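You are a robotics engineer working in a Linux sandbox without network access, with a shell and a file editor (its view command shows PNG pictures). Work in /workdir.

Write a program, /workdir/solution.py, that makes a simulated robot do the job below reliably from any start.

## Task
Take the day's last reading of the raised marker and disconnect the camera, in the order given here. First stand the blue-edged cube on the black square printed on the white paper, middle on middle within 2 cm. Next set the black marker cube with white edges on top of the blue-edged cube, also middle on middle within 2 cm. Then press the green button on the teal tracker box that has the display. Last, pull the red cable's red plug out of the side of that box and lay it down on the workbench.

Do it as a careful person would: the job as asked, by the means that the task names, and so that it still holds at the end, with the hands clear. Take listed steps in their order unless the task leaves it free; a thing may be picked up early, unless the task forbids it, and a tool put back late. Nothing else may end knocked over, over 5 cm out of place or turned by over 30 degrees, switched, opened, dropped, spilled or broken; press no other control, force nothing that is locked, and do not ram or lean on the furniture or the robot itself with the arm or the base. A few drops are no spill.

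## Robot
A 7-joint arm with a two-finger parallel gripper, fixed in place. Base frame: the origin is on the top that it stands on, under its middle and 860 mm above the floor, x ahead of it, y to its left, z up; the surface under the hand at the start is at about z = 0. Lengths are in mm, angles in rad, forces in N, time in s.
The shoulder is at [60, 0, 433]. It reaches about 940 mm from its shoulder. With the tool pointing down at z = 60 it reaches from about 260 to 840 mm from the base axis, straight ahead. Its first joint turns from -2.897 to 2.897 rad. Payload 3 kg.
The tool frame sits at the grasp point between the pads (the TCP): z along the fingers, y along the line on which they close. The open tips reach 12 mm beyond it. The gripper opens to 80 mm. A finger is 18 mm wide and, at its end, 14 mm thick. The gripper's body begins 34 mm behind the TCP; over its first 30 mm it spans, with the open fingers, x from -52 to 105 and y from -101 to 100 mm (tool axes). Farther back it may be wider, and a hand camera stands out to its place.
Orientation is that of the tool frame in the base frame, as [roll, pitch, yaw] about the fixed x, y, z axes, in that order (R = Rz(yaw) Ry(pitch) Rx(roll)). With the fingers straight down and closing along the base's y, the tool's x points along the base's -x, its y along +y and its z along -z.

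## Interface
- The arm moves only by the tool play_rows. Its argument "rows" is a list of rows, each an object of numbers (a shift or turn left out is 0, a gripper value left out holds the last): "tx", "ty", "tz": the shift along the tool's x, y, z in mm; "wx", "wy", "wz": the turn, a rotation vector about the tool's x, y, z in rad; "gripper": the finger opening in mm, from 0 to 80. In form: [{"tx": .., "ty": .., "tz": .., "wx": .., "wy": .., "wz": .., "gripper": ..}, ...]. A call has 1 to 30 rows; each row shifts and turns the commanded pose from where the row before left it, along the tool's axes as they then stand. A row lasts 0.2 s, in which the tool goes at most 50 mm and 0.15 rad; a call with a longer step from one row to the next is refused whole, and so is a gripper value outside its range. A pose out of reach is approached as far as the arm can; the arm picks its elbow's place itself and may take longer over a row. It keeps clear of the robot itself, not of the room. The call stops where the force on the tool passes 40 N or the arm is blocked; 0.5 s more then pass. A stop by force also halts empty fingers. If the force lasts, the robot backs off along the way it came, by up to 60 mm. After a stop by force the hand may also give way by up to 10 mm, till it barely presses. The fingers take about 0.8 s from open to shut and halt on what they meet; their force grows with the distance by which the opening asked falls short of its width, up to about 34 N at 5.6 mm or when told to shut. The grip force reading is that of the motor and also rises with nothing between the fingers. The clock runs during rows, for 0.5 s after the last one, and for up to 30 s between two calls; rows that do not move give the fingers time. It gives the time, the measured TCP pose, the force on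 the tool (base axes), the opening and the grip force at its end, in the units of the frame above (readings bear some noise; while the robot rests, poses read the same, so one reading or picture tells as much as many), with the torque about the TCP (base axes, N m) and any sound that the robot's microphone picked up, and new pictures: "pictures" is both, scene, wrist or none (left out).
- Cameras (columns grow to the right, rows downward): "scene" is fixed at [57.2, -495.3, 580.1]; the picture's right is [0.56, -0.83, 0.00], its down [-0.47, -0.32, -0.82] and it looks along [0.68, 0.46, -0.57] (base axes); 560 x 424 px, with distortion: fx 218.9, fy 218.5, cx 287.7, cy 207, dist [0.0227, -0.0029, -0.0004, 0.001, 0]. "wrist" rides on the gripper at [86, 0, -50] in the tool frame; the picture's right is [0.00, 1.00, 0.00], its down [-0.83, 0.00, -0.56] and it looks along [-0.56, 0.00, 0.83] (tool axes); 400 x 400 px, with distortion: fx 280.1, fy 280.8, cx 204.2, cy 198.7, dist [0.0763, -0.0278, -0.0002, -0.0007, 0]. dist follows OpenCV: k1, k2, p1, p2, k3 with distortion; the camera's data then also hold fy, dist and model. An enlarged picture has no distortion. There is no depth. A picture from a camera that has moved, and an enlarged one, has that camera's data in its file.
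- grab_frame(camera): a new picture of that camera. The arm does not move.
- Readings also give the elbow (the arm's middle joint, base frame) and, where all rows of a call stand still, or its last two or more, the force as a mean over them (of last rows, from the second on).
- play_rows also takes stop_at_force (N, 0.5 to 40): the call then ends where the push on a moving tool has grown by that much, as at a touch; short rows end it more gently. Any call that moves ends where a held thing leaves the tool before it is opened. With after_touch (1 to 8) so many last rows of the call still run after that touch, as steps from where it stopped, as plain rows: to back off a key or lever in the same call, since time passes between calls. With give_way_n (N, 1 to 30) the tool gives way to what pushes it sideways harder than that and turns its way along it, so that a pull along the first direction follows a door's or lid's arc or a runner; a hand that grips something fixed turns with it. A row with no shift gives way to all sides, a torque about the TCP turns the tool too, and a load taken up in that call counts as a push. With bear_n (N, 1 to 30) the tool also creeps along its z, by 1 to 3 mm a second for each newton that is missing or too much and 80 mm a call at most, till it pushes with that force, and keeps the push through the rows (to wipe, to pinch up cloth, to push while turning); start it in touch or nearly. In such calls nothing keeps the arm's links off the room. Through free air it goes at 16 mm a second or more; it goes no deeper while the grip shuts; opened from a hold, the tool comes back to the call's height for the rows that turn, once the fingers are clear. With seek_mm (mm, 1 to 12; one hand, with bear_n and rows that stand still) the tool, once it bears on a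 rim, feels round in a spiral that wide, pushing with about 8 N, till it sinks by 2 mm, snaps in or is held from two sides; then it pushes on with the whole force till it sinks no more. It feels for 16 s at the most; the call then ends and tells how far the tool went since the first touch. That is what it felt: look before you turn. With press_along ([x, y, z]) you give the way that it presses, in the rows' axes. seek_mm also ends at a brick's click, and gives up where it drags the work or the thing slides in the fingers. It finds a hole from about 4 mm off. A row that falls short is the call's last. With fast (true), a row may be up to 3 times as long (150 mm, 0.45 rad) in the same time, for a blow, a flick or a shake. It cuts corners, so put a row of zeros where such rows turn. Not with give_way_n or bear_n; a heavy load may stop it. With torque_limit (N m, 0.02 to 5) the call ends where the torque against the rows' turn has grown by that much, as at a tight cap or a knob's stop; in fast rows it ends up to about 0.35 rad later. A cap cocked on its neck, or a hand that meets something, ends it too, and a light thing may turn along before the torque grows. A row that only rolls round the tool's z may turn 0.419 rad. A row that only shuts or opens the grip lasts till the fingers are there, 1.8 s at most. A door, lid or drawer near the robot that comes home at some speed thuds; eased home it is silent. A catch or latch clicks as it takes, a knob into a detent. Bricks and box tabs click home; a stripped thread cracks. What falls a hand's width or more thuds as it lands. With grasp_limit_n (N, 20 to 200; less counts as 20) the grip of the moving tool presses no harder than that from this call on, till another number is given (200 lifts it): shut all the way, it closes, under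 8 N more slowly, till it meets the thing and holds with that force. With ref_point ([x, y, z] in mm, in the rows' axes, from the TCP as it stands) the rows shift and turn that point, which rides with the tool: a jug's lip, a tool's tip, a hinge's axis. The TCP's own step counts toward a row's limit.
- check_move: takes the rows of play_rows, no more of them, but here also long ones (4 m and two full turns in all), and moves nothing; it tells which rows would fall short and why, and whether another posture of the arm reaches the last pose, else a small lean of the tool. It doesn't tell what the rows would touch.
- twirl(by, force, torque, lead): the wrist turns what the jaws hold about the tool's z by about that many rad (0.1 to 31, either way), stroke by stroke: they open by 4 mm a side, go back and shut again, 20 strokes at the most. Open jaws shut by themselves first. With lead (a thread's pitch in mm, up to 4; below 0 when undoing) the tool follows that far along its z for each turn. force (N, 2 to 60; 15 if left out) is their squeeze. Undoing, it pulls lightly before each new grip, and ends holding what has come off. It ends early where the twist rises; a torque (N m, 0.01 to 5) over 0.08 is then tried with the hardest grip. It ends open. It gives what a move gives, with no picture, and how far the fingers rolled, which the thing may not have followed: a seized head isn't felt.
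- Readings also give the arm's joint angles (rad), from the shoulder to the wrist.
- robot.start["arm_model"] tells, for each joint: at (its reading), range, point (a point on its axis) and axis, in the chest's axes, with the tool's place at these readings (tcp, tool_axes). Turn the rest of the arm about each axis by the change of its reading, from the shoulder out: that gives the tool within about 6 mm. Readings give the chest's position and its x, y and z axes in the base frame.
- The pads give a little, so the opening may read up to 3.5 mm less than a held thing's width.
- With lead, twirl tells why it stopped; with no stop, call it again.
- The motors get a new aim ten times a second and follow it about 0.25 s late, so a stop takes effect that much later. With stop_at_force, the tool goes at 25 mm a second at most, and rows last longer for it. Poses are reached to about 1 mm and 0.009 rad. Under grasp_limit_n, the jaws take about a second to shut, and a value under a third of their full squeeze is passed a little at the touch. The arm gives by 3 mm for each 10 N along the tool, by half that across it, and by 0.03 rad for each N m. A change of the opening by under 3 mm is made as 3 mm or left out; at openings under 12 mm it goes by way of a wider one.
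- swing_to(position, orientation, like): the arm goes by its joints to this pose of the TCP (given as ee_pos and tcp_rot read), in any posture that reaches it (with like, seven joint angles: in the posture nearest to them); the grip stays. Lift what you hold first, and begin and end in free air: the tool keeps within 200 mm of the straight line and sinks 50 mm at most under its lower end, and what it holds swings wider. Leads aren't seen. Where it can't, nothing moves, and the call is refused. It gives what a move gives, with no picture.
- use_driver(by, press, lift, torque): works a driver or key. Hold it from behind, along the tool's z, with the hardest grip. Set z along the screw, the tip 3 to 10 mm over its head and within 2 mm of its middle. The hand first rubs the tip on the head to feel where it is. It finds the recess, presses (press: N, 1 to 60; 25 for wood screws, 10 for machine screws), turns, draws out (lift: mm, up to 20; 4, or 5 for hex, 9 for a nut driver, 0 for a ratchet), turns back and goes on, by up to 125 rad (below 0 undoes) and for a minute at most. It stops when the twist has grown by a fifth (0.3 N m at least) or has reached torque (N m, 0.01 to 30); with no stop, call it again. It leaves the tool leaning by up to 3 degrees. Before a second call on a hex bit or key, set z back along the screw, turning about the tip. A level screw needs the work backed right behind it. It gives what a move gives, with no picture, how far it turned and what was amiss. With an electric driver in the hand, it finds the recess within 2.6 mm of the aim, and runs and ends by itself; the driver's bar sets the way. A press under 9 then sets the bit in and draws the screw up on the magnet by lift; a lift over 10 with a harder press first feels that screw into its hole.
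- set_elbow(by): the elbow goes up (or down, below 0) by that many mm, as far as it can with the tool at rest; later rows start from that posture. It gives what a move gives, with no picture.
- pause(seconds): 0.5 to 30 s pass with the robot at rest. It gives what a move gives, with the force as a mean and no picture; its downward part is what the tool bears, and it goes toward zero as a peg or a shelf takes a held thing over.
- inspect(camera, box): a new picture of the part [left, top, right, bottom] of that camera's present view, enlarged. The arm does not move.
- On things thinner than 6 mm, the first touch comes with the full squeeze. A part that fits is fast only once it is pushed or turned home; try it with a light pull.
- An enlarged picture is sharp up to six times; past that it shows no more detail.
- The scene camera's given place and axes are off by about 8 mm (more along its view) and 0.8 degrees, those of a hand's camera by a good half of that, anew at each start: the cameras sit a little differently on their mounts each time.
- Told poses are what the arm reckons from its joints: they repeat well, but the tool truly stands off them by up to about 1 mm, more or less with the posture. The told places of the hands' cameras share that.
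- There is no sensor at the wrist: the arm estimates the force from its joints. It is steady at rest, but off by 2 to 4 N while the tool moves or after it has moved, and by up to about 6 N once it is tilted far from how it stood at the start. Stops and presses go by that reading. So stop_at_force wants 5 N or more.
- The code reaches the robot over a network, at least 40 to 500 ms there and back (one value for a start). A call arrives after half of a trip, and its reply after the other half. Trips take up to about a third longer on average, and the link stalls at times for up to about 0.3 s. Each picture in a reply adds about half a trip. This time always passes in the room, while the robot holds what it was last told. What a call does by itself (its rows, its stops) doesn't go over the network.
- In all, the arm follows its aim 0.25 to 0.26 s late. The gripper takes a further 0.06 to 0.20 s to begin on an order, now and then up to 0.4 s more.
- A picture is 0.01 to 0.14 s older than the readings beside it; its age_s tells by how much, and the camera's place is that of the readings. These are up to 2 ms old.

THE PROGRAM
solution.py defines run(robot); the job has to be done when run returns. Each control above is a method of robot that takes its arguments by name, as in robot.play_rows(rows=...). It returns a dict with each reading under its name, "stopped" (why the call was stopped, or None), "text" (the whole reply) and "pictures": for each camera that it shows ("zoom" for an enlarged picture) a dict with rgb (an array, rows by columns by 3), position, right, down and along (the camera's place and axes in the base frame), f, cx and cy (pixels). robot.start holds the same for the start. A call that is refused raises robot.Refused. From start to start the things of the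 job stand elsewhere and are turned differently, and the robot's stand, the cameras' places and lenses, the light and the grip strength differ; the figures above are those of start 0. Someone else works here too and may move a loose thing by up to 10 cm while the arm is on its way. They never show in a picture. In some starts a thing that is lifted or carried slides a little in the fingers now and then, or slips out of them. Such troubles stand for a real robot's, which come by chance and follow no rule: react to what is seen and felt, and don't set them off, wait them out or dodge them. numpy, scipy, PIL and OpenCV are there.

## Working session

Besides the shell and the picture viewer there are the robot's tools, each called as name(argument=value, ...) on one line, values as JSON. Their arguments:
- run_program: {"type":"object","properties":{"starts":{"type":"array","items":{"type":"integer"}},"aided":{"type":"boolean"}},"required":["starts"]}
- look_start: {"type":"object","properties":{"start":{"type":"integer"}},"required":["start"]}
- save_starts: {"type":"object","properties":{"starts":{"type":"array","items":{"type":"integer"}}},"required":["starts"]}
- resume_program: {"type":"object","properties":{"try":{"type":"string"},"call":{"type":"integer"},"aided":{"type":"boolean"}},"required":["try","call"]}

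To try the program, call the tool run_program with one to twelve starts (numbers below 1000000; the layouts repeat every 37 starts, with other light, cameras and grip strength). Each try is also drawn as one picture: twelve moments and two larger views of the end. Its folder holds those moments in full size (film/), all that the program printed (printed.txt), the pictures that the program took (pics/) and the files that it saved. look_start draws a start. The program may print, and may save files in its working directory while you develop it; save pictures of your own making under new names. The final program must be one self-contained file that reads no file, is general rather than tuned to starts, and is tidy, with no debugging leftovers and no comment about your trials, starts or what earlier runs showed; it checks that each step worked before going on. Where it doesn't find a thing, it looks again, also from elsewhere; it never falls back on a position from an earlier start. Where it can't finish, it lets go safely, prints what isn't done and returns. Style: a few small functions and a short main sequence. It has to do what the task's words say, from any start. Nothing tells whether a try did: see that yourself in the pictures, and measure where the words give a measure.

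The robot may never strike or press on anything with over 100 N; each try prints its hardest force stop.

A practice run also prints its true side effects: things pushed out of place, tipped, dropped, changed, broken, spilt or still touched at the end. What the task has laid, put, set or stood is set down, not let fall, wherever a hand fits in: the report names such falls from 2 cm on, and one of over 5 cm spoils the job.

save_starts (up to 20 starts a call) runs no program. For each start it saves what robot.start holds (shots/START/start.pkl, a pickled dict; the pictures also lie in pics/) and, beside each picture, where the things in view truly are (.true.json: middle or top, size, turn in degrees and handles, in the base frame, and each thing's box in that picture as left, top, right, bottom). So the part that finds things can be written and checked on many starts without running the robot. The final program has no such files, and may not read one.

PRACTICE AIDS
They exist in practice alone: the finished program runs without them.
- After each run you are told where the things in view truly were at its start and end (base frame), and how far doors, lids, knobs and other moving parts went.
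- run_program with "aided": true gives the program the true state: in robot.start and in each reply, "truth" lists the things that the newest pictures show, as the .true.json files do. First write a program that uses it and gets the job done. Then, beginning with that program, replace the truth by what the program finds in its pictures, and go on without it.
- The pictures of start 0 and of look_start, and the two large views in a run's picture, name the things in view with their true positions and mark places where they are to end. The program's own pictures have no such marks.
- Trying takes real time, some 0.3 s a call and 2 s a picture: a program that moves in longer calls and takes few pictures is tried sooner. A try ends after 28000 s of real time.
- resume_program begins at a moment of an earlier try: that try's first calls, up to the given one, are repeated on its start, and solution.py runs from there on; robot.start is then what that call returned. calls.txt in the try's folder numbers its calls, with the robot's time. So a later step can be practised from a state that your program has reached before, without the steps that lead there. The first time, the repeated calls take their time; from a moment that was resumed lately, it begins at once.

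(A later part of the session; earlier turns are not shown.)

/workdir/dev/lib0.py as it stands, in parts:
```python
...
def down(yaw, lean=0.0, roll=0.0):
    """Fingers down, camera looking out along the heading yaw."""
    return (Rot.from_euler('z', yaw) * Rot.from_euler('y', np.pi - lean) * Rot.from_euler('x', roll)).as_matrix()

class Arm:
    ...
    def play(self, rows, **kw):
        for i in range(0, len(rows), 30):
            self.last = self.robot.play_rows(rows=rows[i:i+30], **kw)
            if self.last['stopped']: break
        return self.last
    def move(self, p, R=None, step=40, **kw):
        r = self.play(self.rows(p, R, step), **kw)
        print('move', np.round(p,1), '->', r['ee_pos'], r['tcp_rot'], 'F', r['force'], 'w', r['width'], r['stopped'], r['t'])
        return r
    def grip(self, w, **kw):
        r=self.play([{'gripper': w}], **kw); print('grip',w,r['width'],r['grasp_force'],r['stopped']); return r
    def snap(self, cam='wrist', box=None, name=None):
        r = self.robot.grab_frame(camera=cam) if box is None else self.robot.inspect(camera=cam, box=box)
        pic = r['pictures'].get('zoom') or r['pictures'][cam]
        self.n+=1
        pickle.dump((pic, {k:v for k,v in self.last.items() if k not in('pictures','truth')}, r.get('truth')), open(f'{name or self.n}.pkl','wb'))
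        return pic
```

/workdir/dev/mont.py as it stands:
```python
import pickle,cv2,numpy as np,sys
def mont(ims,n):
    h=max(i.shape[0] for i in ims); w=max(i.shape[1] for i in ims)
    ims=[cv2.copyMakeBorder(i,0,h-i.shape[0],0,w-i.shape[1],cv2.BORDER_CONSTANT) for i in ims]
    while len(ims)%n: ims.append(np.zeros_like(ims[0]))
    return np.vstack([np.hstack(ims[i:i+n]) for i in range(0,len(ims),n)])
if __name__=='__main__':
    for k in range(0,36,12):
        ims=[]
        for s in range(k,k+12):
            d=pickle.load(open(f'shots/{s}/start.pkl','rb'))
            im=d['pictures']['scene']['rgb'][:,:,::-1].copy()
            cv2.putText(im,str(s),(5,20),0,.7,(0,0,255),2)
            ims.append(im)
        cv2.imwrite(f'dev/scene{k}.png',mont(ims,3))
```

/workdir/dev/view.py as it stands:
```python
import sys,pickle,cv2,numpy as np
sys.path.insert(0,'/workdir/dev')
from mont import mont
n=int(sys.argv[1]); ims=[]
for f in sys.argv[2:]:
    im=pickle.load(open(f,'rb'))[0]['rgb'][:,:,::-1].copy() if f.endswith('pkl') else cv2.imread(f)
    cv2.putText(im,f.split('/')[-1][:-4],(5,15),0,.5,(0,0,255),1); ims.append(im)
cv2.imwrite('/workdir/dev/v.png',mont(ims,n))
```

View /workdir/dev/v.png

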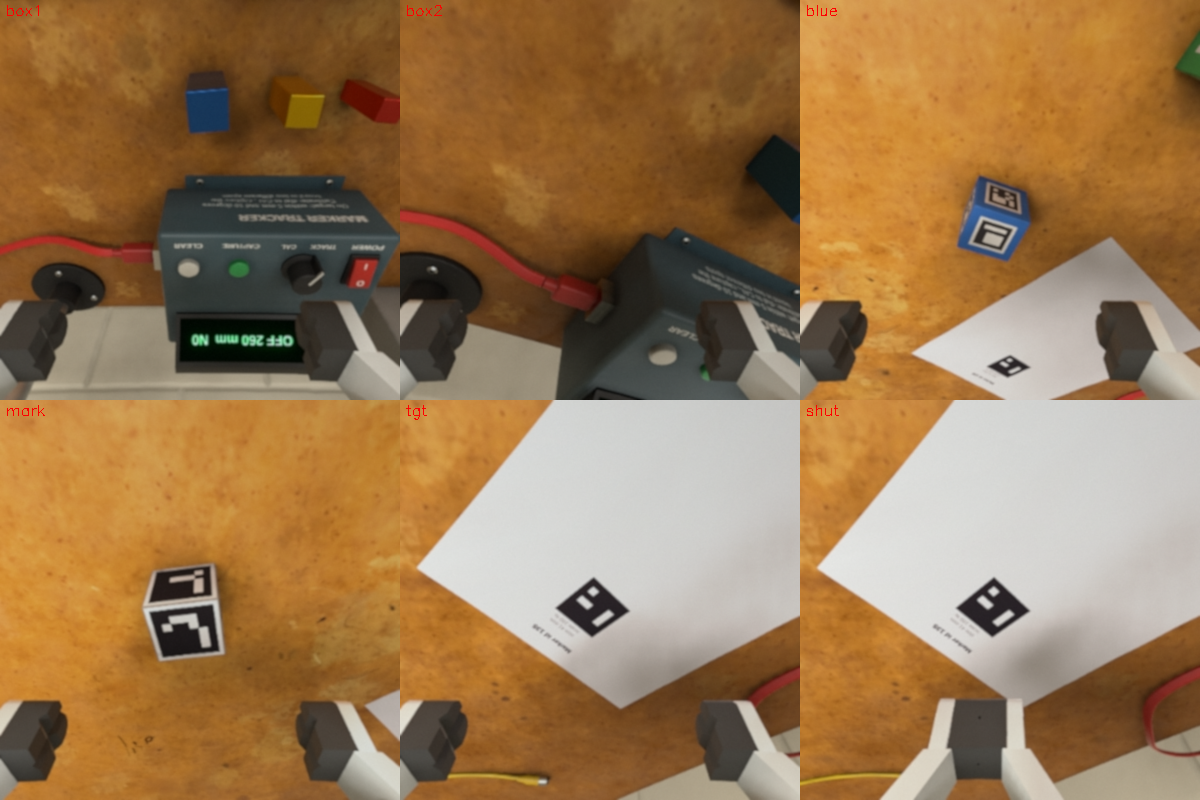

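```bash
cd /workdir; cat > dev/geo.py <<'E'
import numpy as np, cv2, pickle, json
def axes(pic): return np.array([pic['right'],pic['down'],pic['along']],float)
def K(pic): return np.array([[pic['f'],0,pic['cx']],[0,pic.get('fy',pic['f']),pic['cy']],[0,0,1.]])
def project(pic,P):
    P=np.asarray(P,float); q=(P.reshape(-1,3)-pic['position'])@axes(pic).T
    x=q[:,0]/q[:,2]; y=q[:,1]/q[:,2]
    k1,k2,p1,p2,k3=pic.get('dist',np.zeros(5)); r2=x*x+y*y; s=1+k1*r2+k2*r2**2+k3*r2**3
    u=x*s+2*p1*x*y+p2*(r2+2*x*x); v=y*s+p1*(r2+2*y*y)+2*p2*x*y
    o=np.c_[pic['f']*u+pic['cx'],pic.get('fy',pic['f'])*v+pic['cy']]; o[(q[:,2]<=1)|(r2>4)]=-1e4
    return o.reshape(P.shape[:-1]+(2,))
def rays(pic,uv):
    n=cv2.undistortPoints(np.asarray(uv,float).reshape(-1,1,2),K(pic),np.array(pic.get('dist',np.zeros(5)),float)).reshape(-1,2)
    return np.c_[n,np.ones(len(n))]@axes(pic)
def onplane(pic,uv,z):
    d=rays(pic,uv); return pic['position']+d*((z-pic['position'][2])/d[:,2])[:,None]
def ortho(pic,o,ex,ey,x0,x1,y0,y1,s=1.0):
    X,Y=np.meshgrid(np.arange(x0,x1,s),np.arange(y1,y0,-s))
    P=np.asarray(o,float)+X[...,None]*np.asarray(ex,float)+Y[...,None]*np.asarray(ey,float)
    uv=project(pic,P).astype(np.float32)
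    return cv2.remap(pic['rgb'],uv[...,0],uv[...,1],cv2.INTER_LINEAR)
def grid(im,x0,x1,y0,y1,s,step):
    im=np.ascontiguousarray(im[:,:,::-1]); ov=im.copy()
    for x in range(int(np.ceil(x0/step))*step,x1,step):
        u=int((x-x0)/s); cv2.line(ov,(u,0),(u,im.shape[0]),(255,255,0),1); cv2.putText(im,str(x),(u+2,10),0,.35,(0,0,255),1);cv2.putText(ov,str(x),(u+2,10),0,.35,(0,0,255),1)
    for y in range(int(np.ceil(y0/step))*step,y1,step):
        v=int((y1-y)/s); cv2.line(ov,(0,v),(im.shape[1],v),(255,255,0),1); cv2.putText(im,str(y),(2,v-2),0,.35,(0,0,255),1);cv2.putText(ov,str(y),(2,v-2),0,.35,(0,0,255),1)
    return cv2.addWeighted(im,.65,ov,.35,0)
def start(s): return pickle.load(open(f'/workdir/shots/{s}/start.pkl','rb'))
E
cat > dev/plate.py <<'E'
import sys; sys.path.insert(0,'dev')
from geo import *; from mont import mont
ims=[]
for s in [2,10,26,32,5,22]:
    pic=start(s)['pictures']['scene']
    ims.append(grid(ortho(pic,[0,0,100],[1,0,0],[0,1,0],-350,300,-300,300,1.4),-350,300,-300,300,1.4,50))
cv2.imwrite('dev/v.png',mont(ims,3))
E
python3 dev/plate.py
cat > dev/x2.py <<'E'
def run(robot):
    a = Arm(robot)
    sc=robot.start['pictures']['scene']
    def box(P,r):
        q=np.array([sc['right'],sc['down'],sc['along']])@(P-sc['position']); u=sc['f']*q[0]/q[2]+sc['cx']; v=sc['f']*q[1]/q[2]+sc['cy']; k=sc['f']*r/q[2]
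        return [max(0,int(u-k*1.32)),max(0,int(v-k)),int(u+k*1.32),int(v+k)]
    # hand seen from the side and from the front
    P=np.array([520,-330,430.]); h=np.arctan2(P[1]+495,P[0]-57)
    for n,y in (('side',h-np.pi/2),('back',h-np.pi+.02),('front',h)):
        if n=='back': continue
        a.move(P,down(y)); a.play([{}]); a.snap('scene',box(P+[0,0,90],150),'h_'+n)
    a.move(P,down(h+np.pi/2)); a.play([{}]); a.snap('scene',box(P+[0,0,90],150),'h_side2')
    a.grip(0); a.snap('scene',box(P,50),'h_tip'); a.move(P,down(h));a.play([{}]); a.snap('scene',box(P,50),'h_tip2'); a.snap('wrist',[120,260,280,399],'h_shut'); a.grip(80)
    # calibration views of the blue cube
    C=np.array([483,-200,40.])
    for i,(yaw,lean,roll,d) in enumerate([(-.4,0,0,200),(.9,0,0,200),(-1.8,0,0,200),(-.4,-.5,0,140),(-.4,-.2,.3,300)]):
        R=down(yaw,lean,roll); p=C-R@(np.array([86,0,-50])+d*np.array([-.56,0,.83]))
        a.move(p,R); a.play([{}]); k=int(280*45/d); a.snap('wrist',[204-k,199-k,204+k,199+k],f'cal{i}')
    a.move([440,-100,300],down(0))
    ex=np.array([.7071,-.7071,0]); ey=np.array([.7071,.7071,0]); ez=np.array([0,0,1.])
    P=np.array([441,287,30.])
    for i,(C,yaw,lean,d) in enumerate([(P-100*ex+40*ez,np.pi/4,-.3,300),(P,np.pi/4,-.3,230),(P,np.pi/4+1.2,0,260),(P+130*ex+100*ey+100*ez,np.pi/4,.3,450)]):
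        R=down(yaw,lean); p=C-R@(np.array([86,0,-50])+d*np.array([-.56,0,.83]))
        a.move(p,R); a.play([{}]); a.snap(name=f'b{i}'); k=[130,60,70,199][i]; a.snap('wrist',[200-k,199-k,200+k,199+k],f'b{i}z')
E
cat dev/lib0.py dev/x2.py > solution.py
```

```text
(no output)
```

View /workdir/dev/v.png

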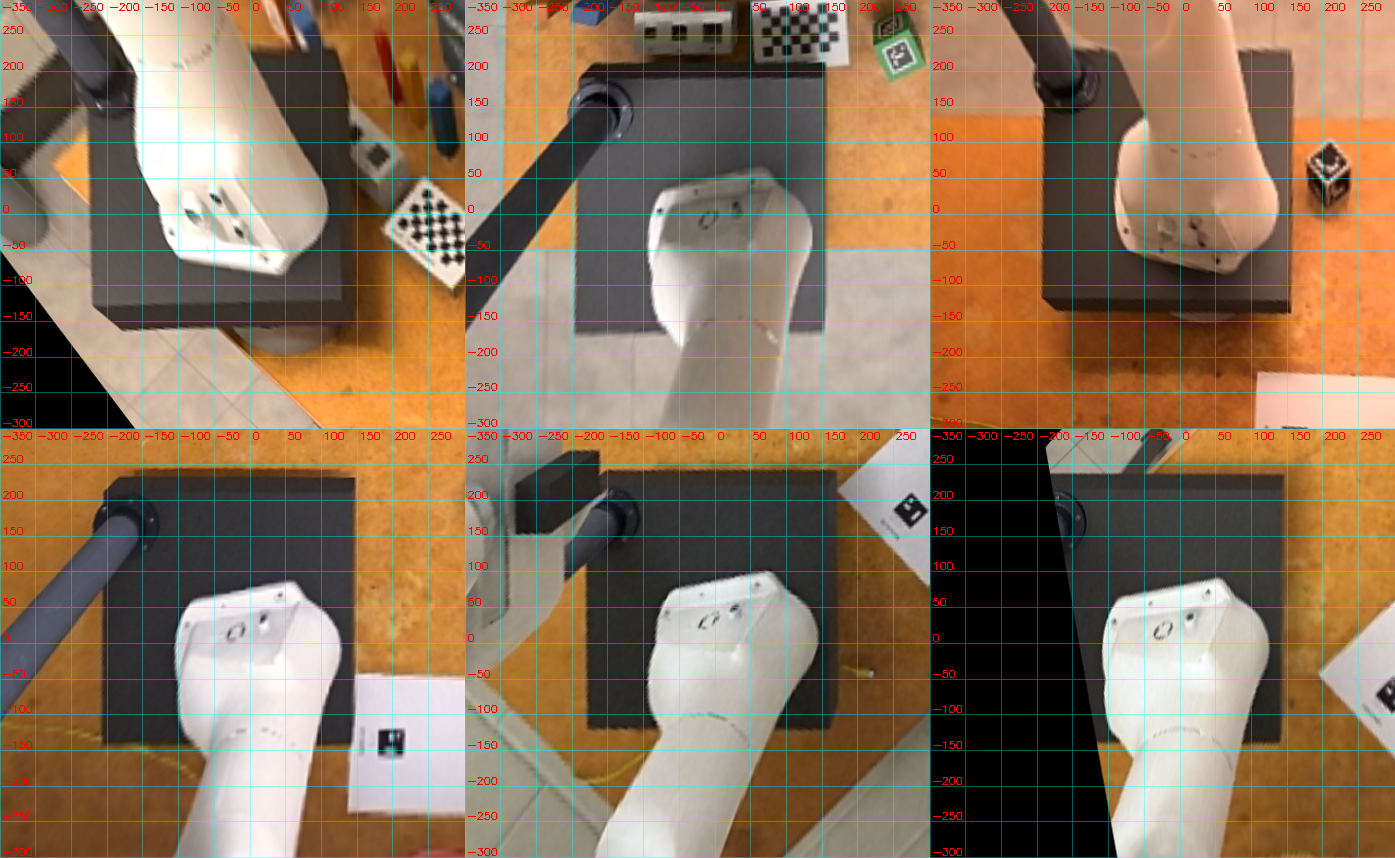

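run_program(starts=[0], aided=true)

```text
start 0: the program ran to its end; ended at 54 s after 48 calls; force stops 0; side effects: none; picture: runs/005_start0/film.png
truly, at the start (base frame, mm): test cube middle [483.0, -200.0, 20.0], turned -21.0 degrees; printed target top [742.0, -182.0, 0.0], turned -45.0 degrees; marker cube middle [561.0, -494.0, 25.0], turned 8.0 degrees; camera plug middle [441.0, 287.0, 30.0], turned 45.0 degrees; test cube middle [366.0, -54.0, 30.0], turned -20.0 degrees
truly, at the end (base frame, mm): test cube middle [483.0, -200.0, 20.0], turned -21.0 degrees; printed target top [742.0, -182.0, 0.0], turned -45.0 degrees; marker cube middle [561.0, -494.0, 25.0], turned 8.0 degrees; capture button middle [351.0, 337.0, 76.0], slid to -0.0 (shut 0.0, open 3.0); camera plug middle [441.0, 287.0, 30.0], turned 45.0 degrees; lens cover middle [676.0, 170.0, 292.0], turned to 170.0 degrees (shut 0.0, open 170.0); focus ring middle [671.0, 224.0, 273.0], turned to 60.0 degrees (shut 0.0, open 120.0); test cube middle [472.0, 24.0, 20.0], turned -33.0 degrees; clear button middle [382.0, 306.0, 76.0], slid to -0.0 (shut 0.0, open 3.0); test cube middle [366.0, -54.0, 30.0], turned -20.0 degrees; square peg middle [279.0, 224.0, 30.0], turned -40.0 degrees; calibration board middle [263.0, 62.0, 9.0], turned -41.0 degrees; mode dial middle [312.0, 375.0, 84.0], turned to 0.0 degrees (shut 0.0, open 60.0); square peg middle [233.0, 269.0, 30.0], turned -45.0 degrees
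truly, parts that move: lens cover turns from 0 (shut) to 170 (open) degrees: 170 at the start, 170 to 170 on the way, 170 at the end; focus ring turns from 0 (shut) to 120 (open) degrees: 60 at the start, 60 to 60 on the way, 60 at the end; mode dial turns from 0 (shut) to 60 (open) degrees: 0 at the start, 0 to 0 on the way, 0 at the end; tracker power switch turns from -7 (shut) to 7 (open) degrees: 7 at the start, 7 to 7 on the way, 7 at the end; capture button slides from 0 (shut) to 3 (open) mm: -0 at the start, -0 to -0 on the way, -0 at the end; clear button slides from 0 (shut) to 3 (open) mm: -0 at the start, -0 to -0 on the way, -0 at the end
move [ 520. -330.  430.] -> [519.3, -331.1, 429.2] [-3.138, 0.002, 1.908] F [0.1, 0.2, -0.1] w 80.0 None 2.6
move [ 520. -330.  430.] -> [520.2, -330.1, 429.8] [3.139, 0.0, -2.794] F [-0.2, -0.2, -1.0] w 80.0 None 6.6
move [ 520. -330.  430.] -> [519.7, -330.5, 430.1] [3.14, 0.002, -1.229] F [-1.4, -0.6, -0.6] w 80.0 None 10.6
grip 0 0.0 26.4 None
move [ 520. -330.  430.] -> [519.8, -330.3, 430.0] [-3.136, 0.005, -2.796] F [-0.4, -0.3, -1.2] w 0.0 None 16.2
grip 80 79.4 0.0 None
move [ 459.1 -189.9  156. ] -> [459.1, -188.3, 156.5] [3.14, 0.0, 2.733] F [-0.2, -1.5, -0.8] w 79.4 None 20.7
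move [ 466.8 -220.4  156. ] -> [466.5, -220.1, 155.6] [3.138, 0.005, -2.236] F [0.5, -0.9, -0.5] w 79.4 None 24.4
move [ 488.9 -174.7  156. ] -> [489.1, -174.8, 155.7] [3.14, 0.004, 1.343] F [-1.2, -1.3, -1.6] w 79.4 None 30.0
move [ 518.4 -215.    94.5] -> [518.0, -215.0, 94.2] [3.138, -0.503, 2.744] F [-0.3, -0.7, -0.4] w 79.4 None 33.9
move [ 466.7 -129.2  242.6] -> [465.7, -128.9, 243.1] [-2.841, -0.194, 2.747] F [0.6, -1.5, 0.2] w 79.4 None 36.3
move [ 440 -100  300] -> [440.0, -100.1, 299.7] [3.136, 0.0, -3.14] F [-0.5, -0.5, -0.7] w 79.4 None 38.8
move [356.5 343.9 284.3] -> [358.9, 343.3, 282.5] [-3.14, -0.306, -2.361] F [0.0, -1.4, -0.7] w 79.4 None 42.5
move [441.5 287.5 177.3] -> [442.3, 287.2, 177.1] [-3.141, -0.304, -2.358] F [-1.7, -1.3, 0.7] w 79.4 None 45.6
move [465.  232.4 195.8] -> [465.2, 232.4, 195.7] [-3.136, -0.002, -1.152] F [-2.4, -1.3, -1.2] w 79.4 None 49.1
move [423.9  86.  390. ] -> [424.4, 85.1, 390.2] [3.134, 0.297, -2.362] F [0.9, 0.0, -1.6] w 79.4 None 52.7
```

```bash
cd /workdir; cat > dev/hand.py <<'E'
import sys; sys.path.insert(0,'dev')
from geo import *; from mont import mont
from scipy.spatial.transform import Rotation as Rot
ims=[]
for n,ax,s,r in [('side',0,.6,1),('side2',0,.6,1),('front',1,.6,1),('tip',0,.2,0),('tip2',1,.2,0)]:
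    pic,st,_=pickle.load(open(f'runs/005_start0/h_{n}.pkl','rb'))
    R=Rot.from_euler('xyz',st['tcp_rot']).as_matrix()
    b=(-150,150,-40,240) if r else (-50,50,-30,60)
    ims.append(grid(ortho(pic,st['ee_pos'],R[:,ax],-R[:,2],*b,s),*b,s,20 if r else 10))
ims.append(pickle.load(open(f'runs/005_start0/h_shut.pkl','rb'))[0]['rgb'][:,:,::-1])
cv2.imwrite('dev/v.png',mont(ims,3))
E
python3 dev/hand.py; cp dev/v.png dev/v1.png; cd runs/005_start0; python3 ../../dev/view.py 4 b0z.pkl b1z.pkl b2z.pkl b3z.pkl cal0.pkl cal1.pkl cal3.pkl cal4.pkl
```

```text
(no output)
```

View /workdir/dev/v1.png

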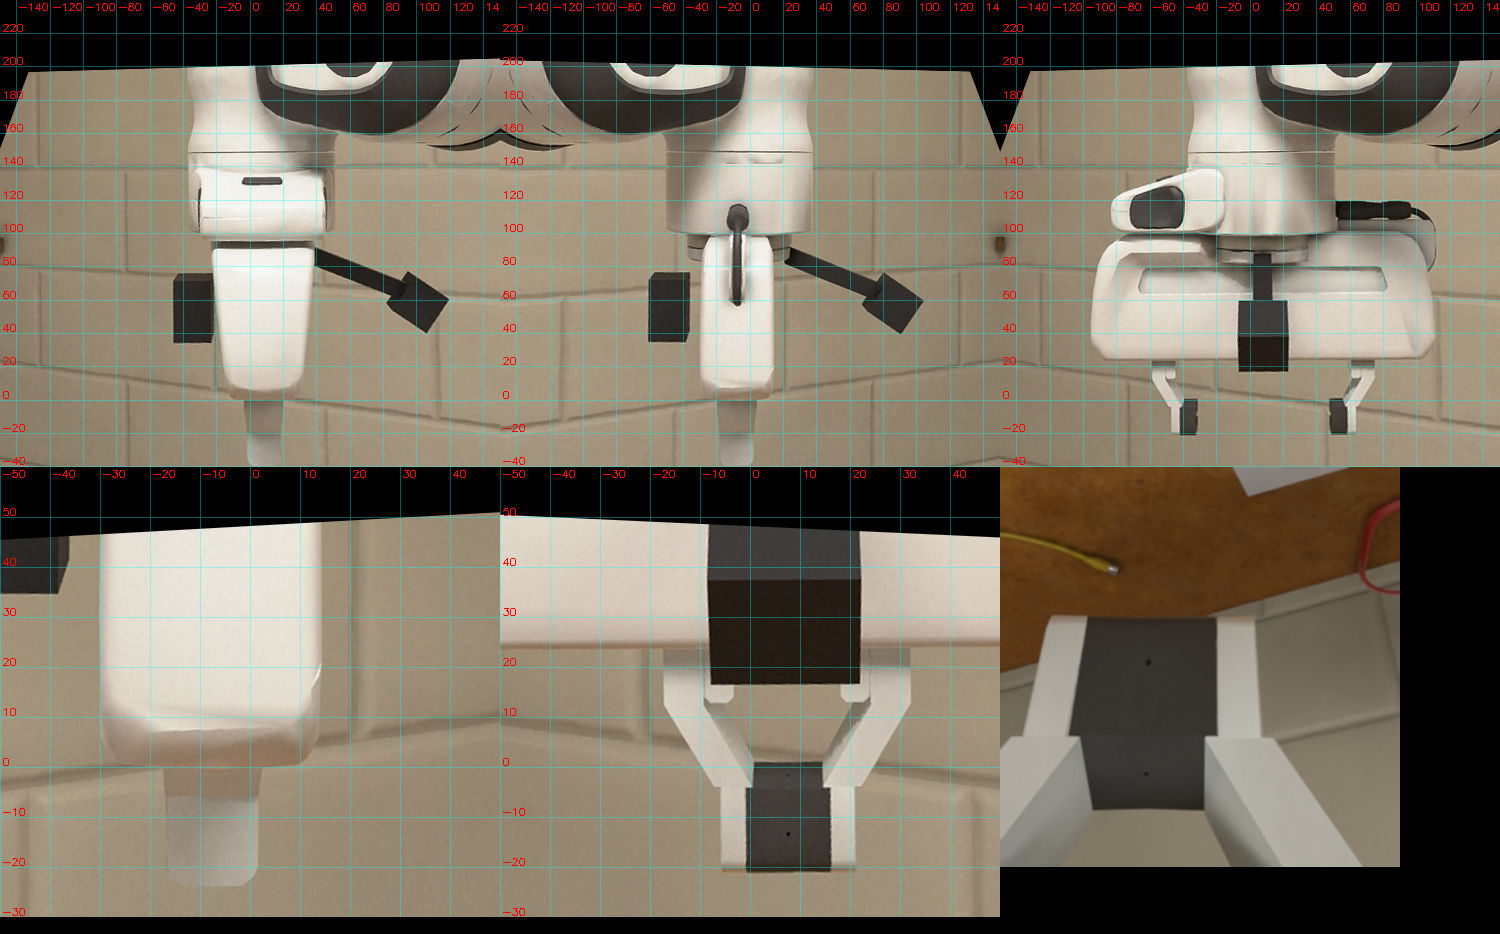

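View /workdir/dev/v.png

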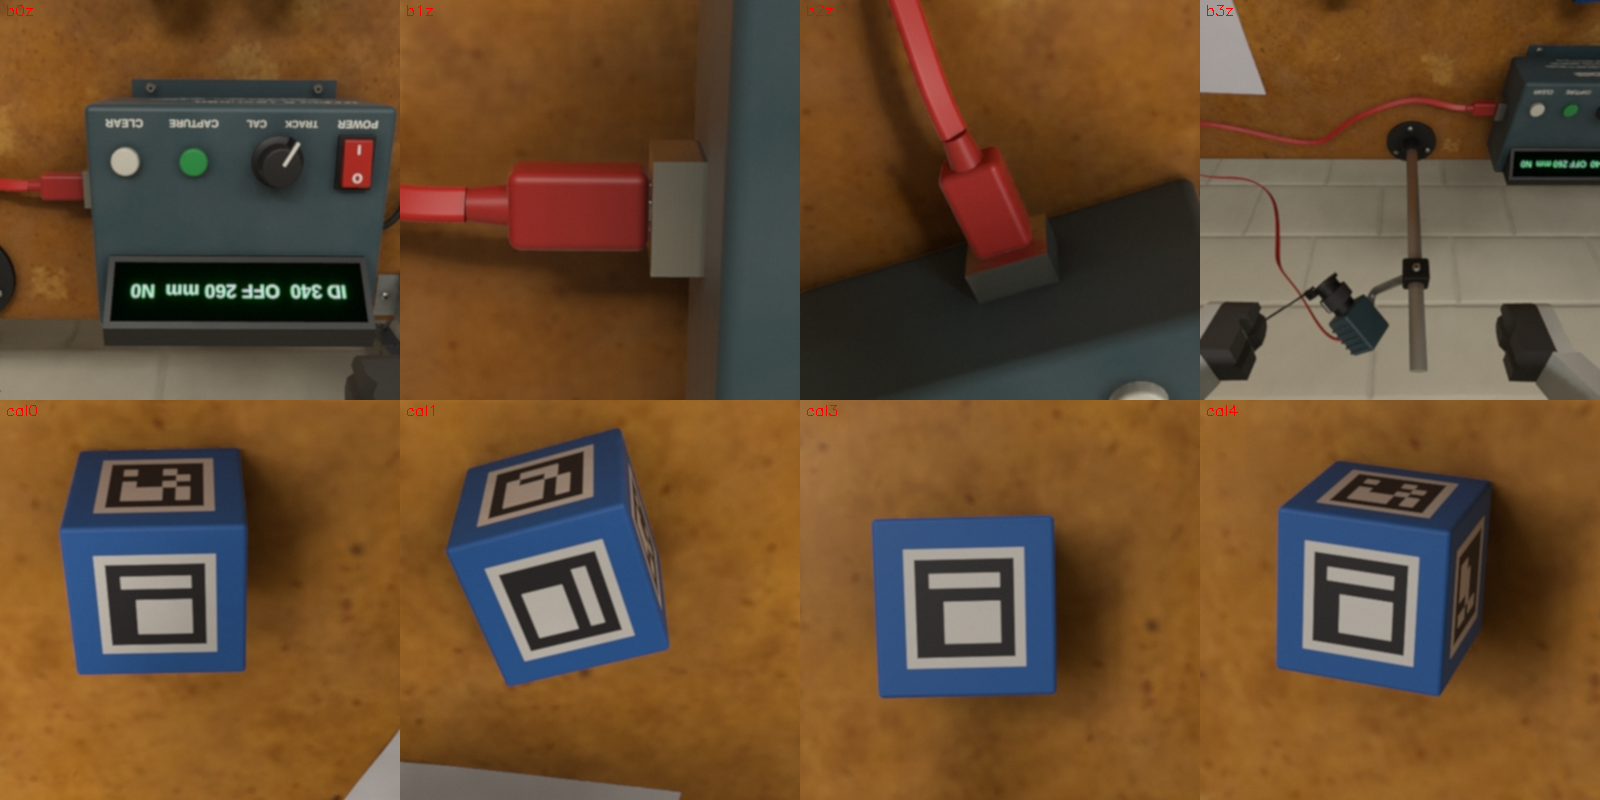

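```bash
cd /workdir; cat > dev/cal.py <<'E'
import sys; sys.path.insert(0,'dev')
from geo import *; from mont import mont
from scipy.spatial.transform import Rotation as Rot
from scipy.optimize import least_squares
par=cv2.aruco.DetectorParameters(); par.cornerRefinementMethod=cv2.aruco.CORNER_REFINE_CONTOUR
det=cv2.aruco.ArucoDetector(cv2.aruco.getPredefinedDictionary(cv2.aruco.DICT_ARUCO_ORIGINAL),par)
obs=[]
for i in range(5):
    pic,st,_=pickle.load(open(f'runs/005_start0/cal{i}.pkl','rb'))
    c,ids,_=det.detectMarkers(pic['rgb']); q=c[list(ids.ravel()).index(340)][0]
    W=onplane(pic,q,40); print(W.mean(0).round(1),np.linalg.norm(W-np.roll(W,1,0),axis=1).round(2),pic['age_s'])
    obs.append((pic,q))
def fix(pic,x):
    A=axes(pic); B=Rot.from_rotvec(x[3:6]).as_matrix()@A
    return dict(pic,position=pic['position']+x[:3]@A,right=B[0],down=B[1],along=B[2])
def res(x):
    c,s=np.cos(x[9]),np.sin(x[9]); L=np.array([[-1,1],[1,1],[1,-1],[-1,-1]])*x[10]/2
    W=np.c_[L@np.array([[c,s],[-s,c]])+x[6:8],np.full(4,x[8])]
    r=[((project(fix(p,x),W)-q)/p['f']*np.linalg.norm(W[0]-p['position'])).ravel()/.3 for p,q in obs]
    return np.r_[np.concatenate(r),x[:3]/4,x[3:6]/.008,(x[8]-40)/.7]
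b=min((least_squares(res,np.r_[np.zeros(6),483,-200,40,y,21.]) for y in (0,1.5,3,4.5)),key=lambda r:r.cost)
print(b.x.round(4),np.degrees(b.x[9]),(b.fun*.3).round(2))
x=b.x
ex=np.array([.7071,-.7071,0]); ey=np.array([.7071,.7071,0]); ims=[]
B=np.array([351,337,0.])
for n,z,bb,s in [('b0z',73,(-130,130,-70,130),.4),('b1z',37,(60,160,0,60),.16),('b3z',0,(0,420,-150,250),.8)]:
    pic=fix(pickle.load(open(f'runs/005_start0/{n}.pkl','rb'))[0],x)
    ims.append(grid(ortho(pic,B+[0,0,z],ex,ey,*bb,s),*bb,s,{73:20,37:10,0:50}[z]))
pic=fix(pickle.load(open(f'runs/005_start0/b3z.pkl','rb'))[0],x)
bb=(0,450,0,420); ims.append(grid(ortho(pic,B+ey*160,ex,[0,0,1],*bb,.85),*bb,.85,50))
cv2.imwrite('dev/v.png',mont(ims,2))
def tri(*o):
    A=0;b=0
    for n,uv in o:
        p=fix(pickle.load(open(f'runs/005_start0/{n}.pkl','rb'))[0],x); d=rays(p,[uv])[0]; d/=np.linalg.norm(d); M=np.eye(3)-np.outer(d,d); A=A+M; b=b+M@p['position']
    P=np.linalg.solve(A,b)-B; return np.round([P@ex,P@ey,P[2]],1)
print('green',tri(('b0z',(193,162)),('b3z',(371,110))),'clear',tri(('b0z',(125,162)),('b3z',(337,110))))
print('display top right',tri(('b0z',(104,328)),('b3z',(307,179))),'display bottom right',tri(('b0z',(109,257)),('b3z',(310,150))))
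print('box top front right',tri(('b0z',(86,107)),('b3z',(325,93))))
print('socket top corner',tri(('b1z',(251,276)),('b2z',(167,277))),tri(('b1z',(305,276)),('b2z',(179,303))))
E
python3 dev/cal.py
```

```text
[ 482.5 -208.5   40. ] [21.77 21.64 21.76 21.69] 0.05
[ 491.5 -203.    40. ] [21.65 21.74 21.67 21.76] 0.057
[ 474.6 -200.8   40. ] [21.67 21.76 21.67 21.76] 0.037
[ 482.2 -208.    40. ] [21.76 21.68 21.76 21.77] 0.047
[ 484.2 -210.6   40. ] [21.74 21.83 21.85 21.82] 0.029
[ 6.257800e+00 -1.213900e+00  1.582200e+00 -5.600000e-03 -9.400000e-03
  1.000000e-03  4.833268e+02 -2.000259e+02  3.987520e+01  2.762600e+00
 -2.138000e+01] 158.2840485694646 [-0.18  0.01 -0.2   0.12 -0.16  0.15 -0.12  0.08 -0.03  0.04 -0.03  0.08
  0.02 -0.01 -0.01 -0.05  0.07 -0.04  0.01 -0.06 -0.03  0.04  0.02  0.07
  0.06 -0.06  0.01 -0.09  0.11 -0.07  0.17  0.03  0.14 -0.07  0.07 -0.06
  0.06 -0.02  0.04 -0.06  0.47 -0.09  0.12 -0.21 -0.35  0.04 -0.05]
green [ 0.1 -2.2 82.7] clear [43.6 -1.5 80.8]
display top right [ 58.9 103.8 105.4] display bottom right [58.8 65.5 80.9]
box top front right [ 67.4 -32.5  84.7]
socket top corner [82.8 42.3 41.4] [69.7 43.3 39.6]
```

View /workdir/dev/v.png

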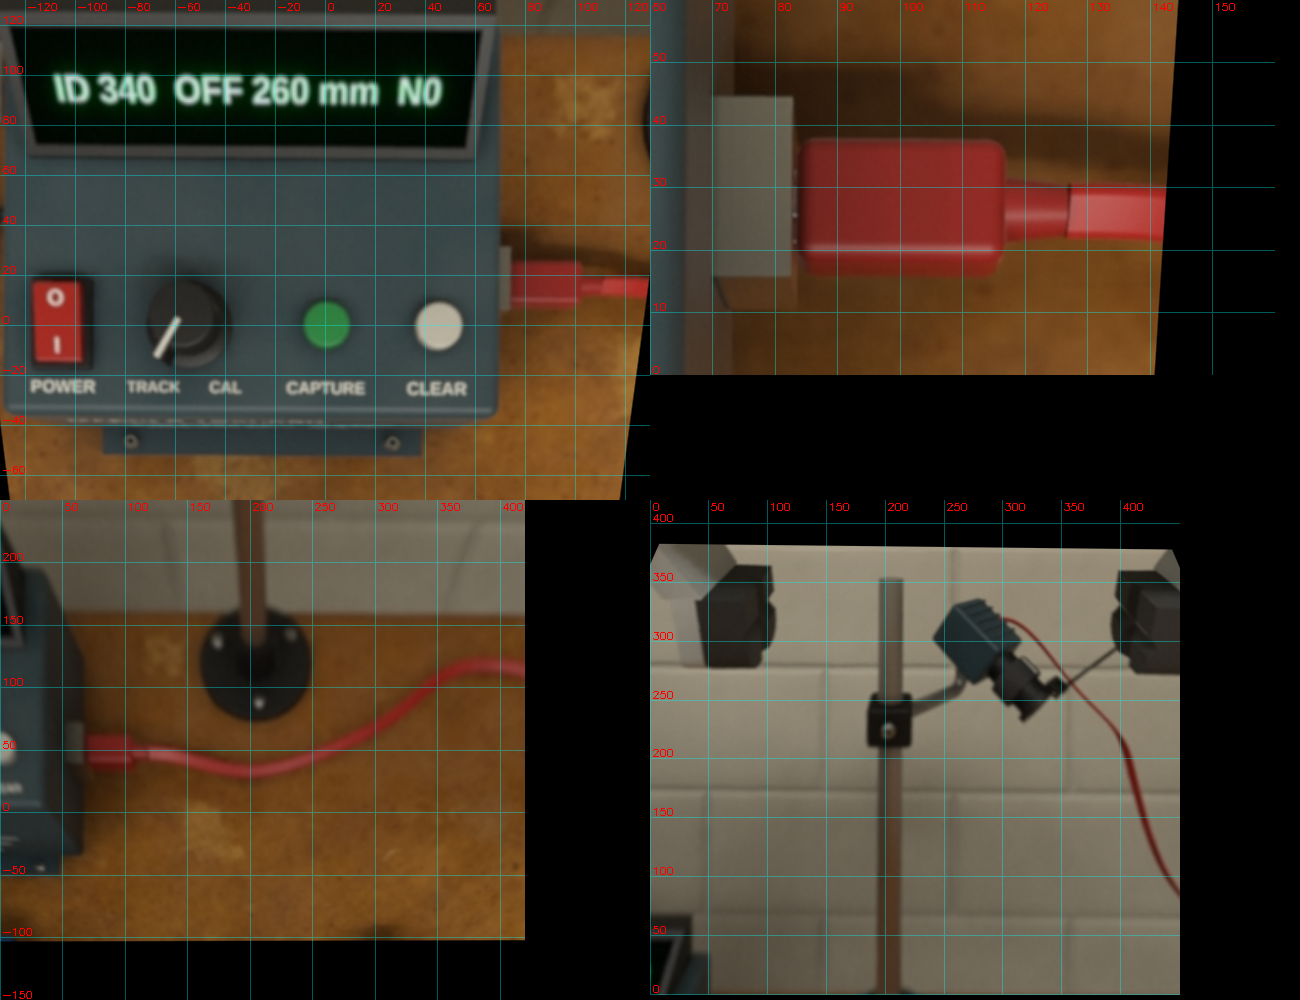

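```bash
cd /workdir; cat > dev/x3.py <<'E'
def run(robot):
    a = Arm(robot)
    ez=np.array([0,0,1.])
    def say(r): print('   ', {k:v for k,v in r.items() if k not in ('pictures','truth','text','joint angles','elbow','chest position','chest axes')})
    for name,(x,y,yaw,z,zp) in dict(b=(483,-200,-21,30,30),m=(561,-494,8,36,76)).items():
        R=down(np.radians(yaw))
        a.move([x,y,150],R); a.move([x,y,z],R); a.snap(name=name+'_pre'); say(a.grip(0)); say(a.play([{}]))
        a.move([x,y,zp+60],R); R=down(np.radians(-45)); a.move([742,-182,zp+60],R); a.snap(name=name+'_held')
        a.move([742,-182,zp+10],R); a.snap(name=name+'_low'); say(a.move([742,-182,zp-8],R,step=3,stop_at_force=6)); say(a.grip(80)); a.move([742,-182,190],R)
    a.snap(name='stack')
    ex=np.array([.7071,-.7071,0]); ey=np.array([.7071,.7071,0])
    B=np.array([351,337,0.]); R=down(np.pi/4)
    a.move([500,0,200],down(0)); a.move(B+190*ez,R); a.grip(0); a.snap('scene',[100,170,200,245],'disp0'); a.snap(name='btn0')
    a.move(B+105*ez,R)
    say(a.move(B+80*ez,R,step=2,stop_at_force=8)); a.snap('scene',[100,170,200,245],'disp1'); say(a.play([{},{}]))
    say(a.move(B+190*ez,R)); a.snap('scene',[100,170,200,245],'disp2'); a.snap(name='btn1')
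    a.grip(45)
    R=down(3*np.pi/4,.2); P=B+103*ex+29*ey
    a.move(P+150*ez-40*ey,R); a.move(P+100*ez,R); a.snap(name='plug0')
    say(a.move(P+34*ez,R,step=5,stop_at_force=8)); say(a.grip(0)); a.snap(name='plug1'); a.snap('scene',[130,150,250,240],'plug1s')
    for k in range(1,7): say(a.move(P+34*ez+5*k*ex,R,step=2.5))
    a.snap(name='plug2')
    say(a.move(P+5*ez+30*ex-15*ey,R,step=2.5,stop_at_force=6)); a.snap('scene',[130,150,250,240],'plug2s'); say(a.grip(45))
    a.move(a.pos+120*ez,R); a.snap(name='plug3'); a.snap('scene',[130,150,250,240],'plug3s')
E
cat dev/lib0.py dev/x3.py > solution.py
python3 - <<'E'
import sys; sys.path.insert(0,'dev')
from geo import *; from mont import mont
ims=[]
for s,B in [(6,(740,-436)),(3,(840,-336))]:
    pic=start(s)['pictures']['scene']
    ims.append(grid(ortho(pic,[*B,-860],[-1,0,0],[0,-1,0],-500,700,-100,600,2.5),-500,700,-100,600,2.5,100))
cv2.imwrite('dev/v1.png',mont(ims,2))
E
```

```text
(no output)
```

run_program(starts=[0], aided=true)

```text
start 0: the program ran to its end; ended at 66 s after 60 calls; force stops 4, the hardest at 40 N; side effects: none; picture: runs/006_start0/film.png
truly, at the start (base frame, mm): test cube middle [483.0, -200.0, 20.0], turned -21.0 degrees; printed target top [742.0, -182.0, 0.0], turned -45.0 degrees; marker cube middle [561.0, -494.0, 25.0], turned 8.0 degrees; camera plug middle [441.0, 287.0, 30.0], turned 45.0 degrees; test cube middle [366.0, -54.0, 30.0], turned -20.0 degrees
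truly, at the end (base frame, mm): test cube middle [742.0, -182.0, 20.0], turned -46.0 degrees; printed target top [741.0, -182.0, 0.0], turned -45.0 degrees; marker cube middle [741.0, -179.0, 65.0], turned -45.0 degrees; capture button middle [351.0, 337.0, 76.0], slid to -0.0 (shut 0.0, open 3.0); camera plug middle [456.0, 260.0, 11.0], turned 49.0 degrees; clear button middle [382.0, 306.0, 76.0], slid to -0.0 (shut 0.0, open 3.0); mode dial middle [312.0, 375.0, 84.0], turned to 0.6 degrees (shut 0.0, open 60.0); square peg middle [279.0, 224.0, 30.0], turned -40.0 degrees; tracker power switch middle [277.0, 410.0, 81.0], turned to 7.0 degrees (shut -7.0, open 7.0); square peg middle [233.0, 269.0, 30.0], turned -45.0 degrees; focus ring middle [671.0, 224.0, 273.0], turned to 60.0 degrees (shut 0.0, open 120.0); test cube middle [472.0, 24.0, 20.0], turned -33.0 degrees; lens cover middle [676.0, 170.0, 292.0], turned to 170.0 degrees (shut 0.0, open 170.0); square peg middle [194.0, 308.0, 30.0], turned -50.0 degrees; calibration board middle [263.0, 62.0, 9.0], turned -41.0 degrees; test cube middle [366.0, -54.0, 30.0], turned -20.0 degrees
truly, parts that move: lens cover turns from 0 (shut) to 170 (open) degrees: 170 at the start, 170 to 170 on the way, 170 at the end; focus ring turns from 0 (shut) to 120 (open) degrees: 60 at the start, 60 to 60 on the way, 60 at the end; mode dial turns from 0 (shut) to 60 (open) degrees: 0 at the start, 0 to 0.6 on the way, 0.6 at the end; tracker power switch turns from -7 (shut) to 7 (open) degrees: 7 at the start, 7 to 7 on the way, 7 at the end; capture button slides from 0 (shut) to 3 (open) mm: -0 at the start, -0 to 1.8 on the way, -0 at the end; clear button slides from 0 (shut) to 3 (open) mm: -0 at the start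, -0 to -0 on the way, -0 at the end
-0.1, -0.4] w 19.4 None 59.1
    {'stopped': None, 't': 59.1, 'ee_pos': [462.8, 267.0, 33.9], 'tcp_rot': [-3.142, 0.199, -0.787], 'force': [-1.0, -0.1, -0.4], 'torque': [-0.19, -0.01, -0.07], 'width': 19.4, 'grasp_force': 34.2, "joints allow a turn about the tool's z of": [4.712, -2.443], 'stops so far': '3, the hardest at 40 N'}
move [465.6 263.5  34. ] -> [464.8, 263.3, 33.9] [-3.142, 0.199, -0.787] F [0.1, 0.0, 0.5] w 19.4 None 60.1
    {'stopped': None, 't': 60.1, 'ee_pos': [464.8, 263.3, 33.9], 'tcp_rot': [-3.142, 0.199, -0.787], 'force': [0.1, 0.0, 0.5], 'torque': [-0.19, 0.09, -0.07], 'width': 19.4, 'grasp_force': 34.2, "joints allow a turn about the tool's z of": [4.712, -2.443], 'stops so far': '3, the hardest at 40 N'}
move [454.9 252.9   5. ] -> [458.4, 256.4, 14.2] [-3.14, 0.195, -0.784] F [-0.7, 0.5, 1.2] w 19.4 stopped in row 11: the force on the tool changed by as much as was asked; the commanded pose now lies on the row's line, as far along as the tool got 63.1
    {'stopped': "stopped in row 11: the force on the tool changed by as much as was asked; the commanded pose now lies on the row's line, as far along as the tool got", 't': 63.1, 'ee_pos': [458.4, 256.4, 14.2], 'tcp_rot': [-3.14, 0.195, -0.784], 'force': [-0.7, 0.5, 1.2], 'torque': [-0.17, -0.23, 0.04], 'width': 19.4, 'grasp_force': 33.7, "joints allow a turn about the tool's z of": [4.887, -2.443], 'stops so far': '3, the hardest at 40 N', 'stopped in row 11': "the force on the tool changed by as much as was asked; the commanded pose now lies on the row's line, as far along as the tool got"}
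grip 45 45.2 0.0 stopped in row 1: the force on the tool passed its limit at 40 N (the readings are from after the stop); the commanded pose is now the measured one
    {'stopped': 'stopped in row 1: the force on the tool passed its limit at 40 N (the readings are from after the stop); the commanded pose is now the measured one', 't': 64.0, 'ee_pos': [459.2, 256.4, 13.5], 'tcp_rot': [-3.141, 0.203, -0.784], 'force': [1.1, -0.2, -0.4], 'mean force': [-0.44, 0.79, 2.8], 'torque': [-0.05, 0.17, 0.06], 'width': 45.2, 'grasp_force': 0.0, "joints allow a turn about the tool's z of": [4.887, -2.443], 'stops so far': '4, the hardest at 40 N', 'stopped in row 1': 'the force on the tool passed its limit at 40 N (the readings are from after the stop); the commanded pose is now the measured one'}
move [459.2 256.4 133.5] -> [458.2, 255.9, 133.8] [-3.136, 0.199, -0.784] F [-0.2, 0.2, -1.9] w 26.2 None 65.4
```

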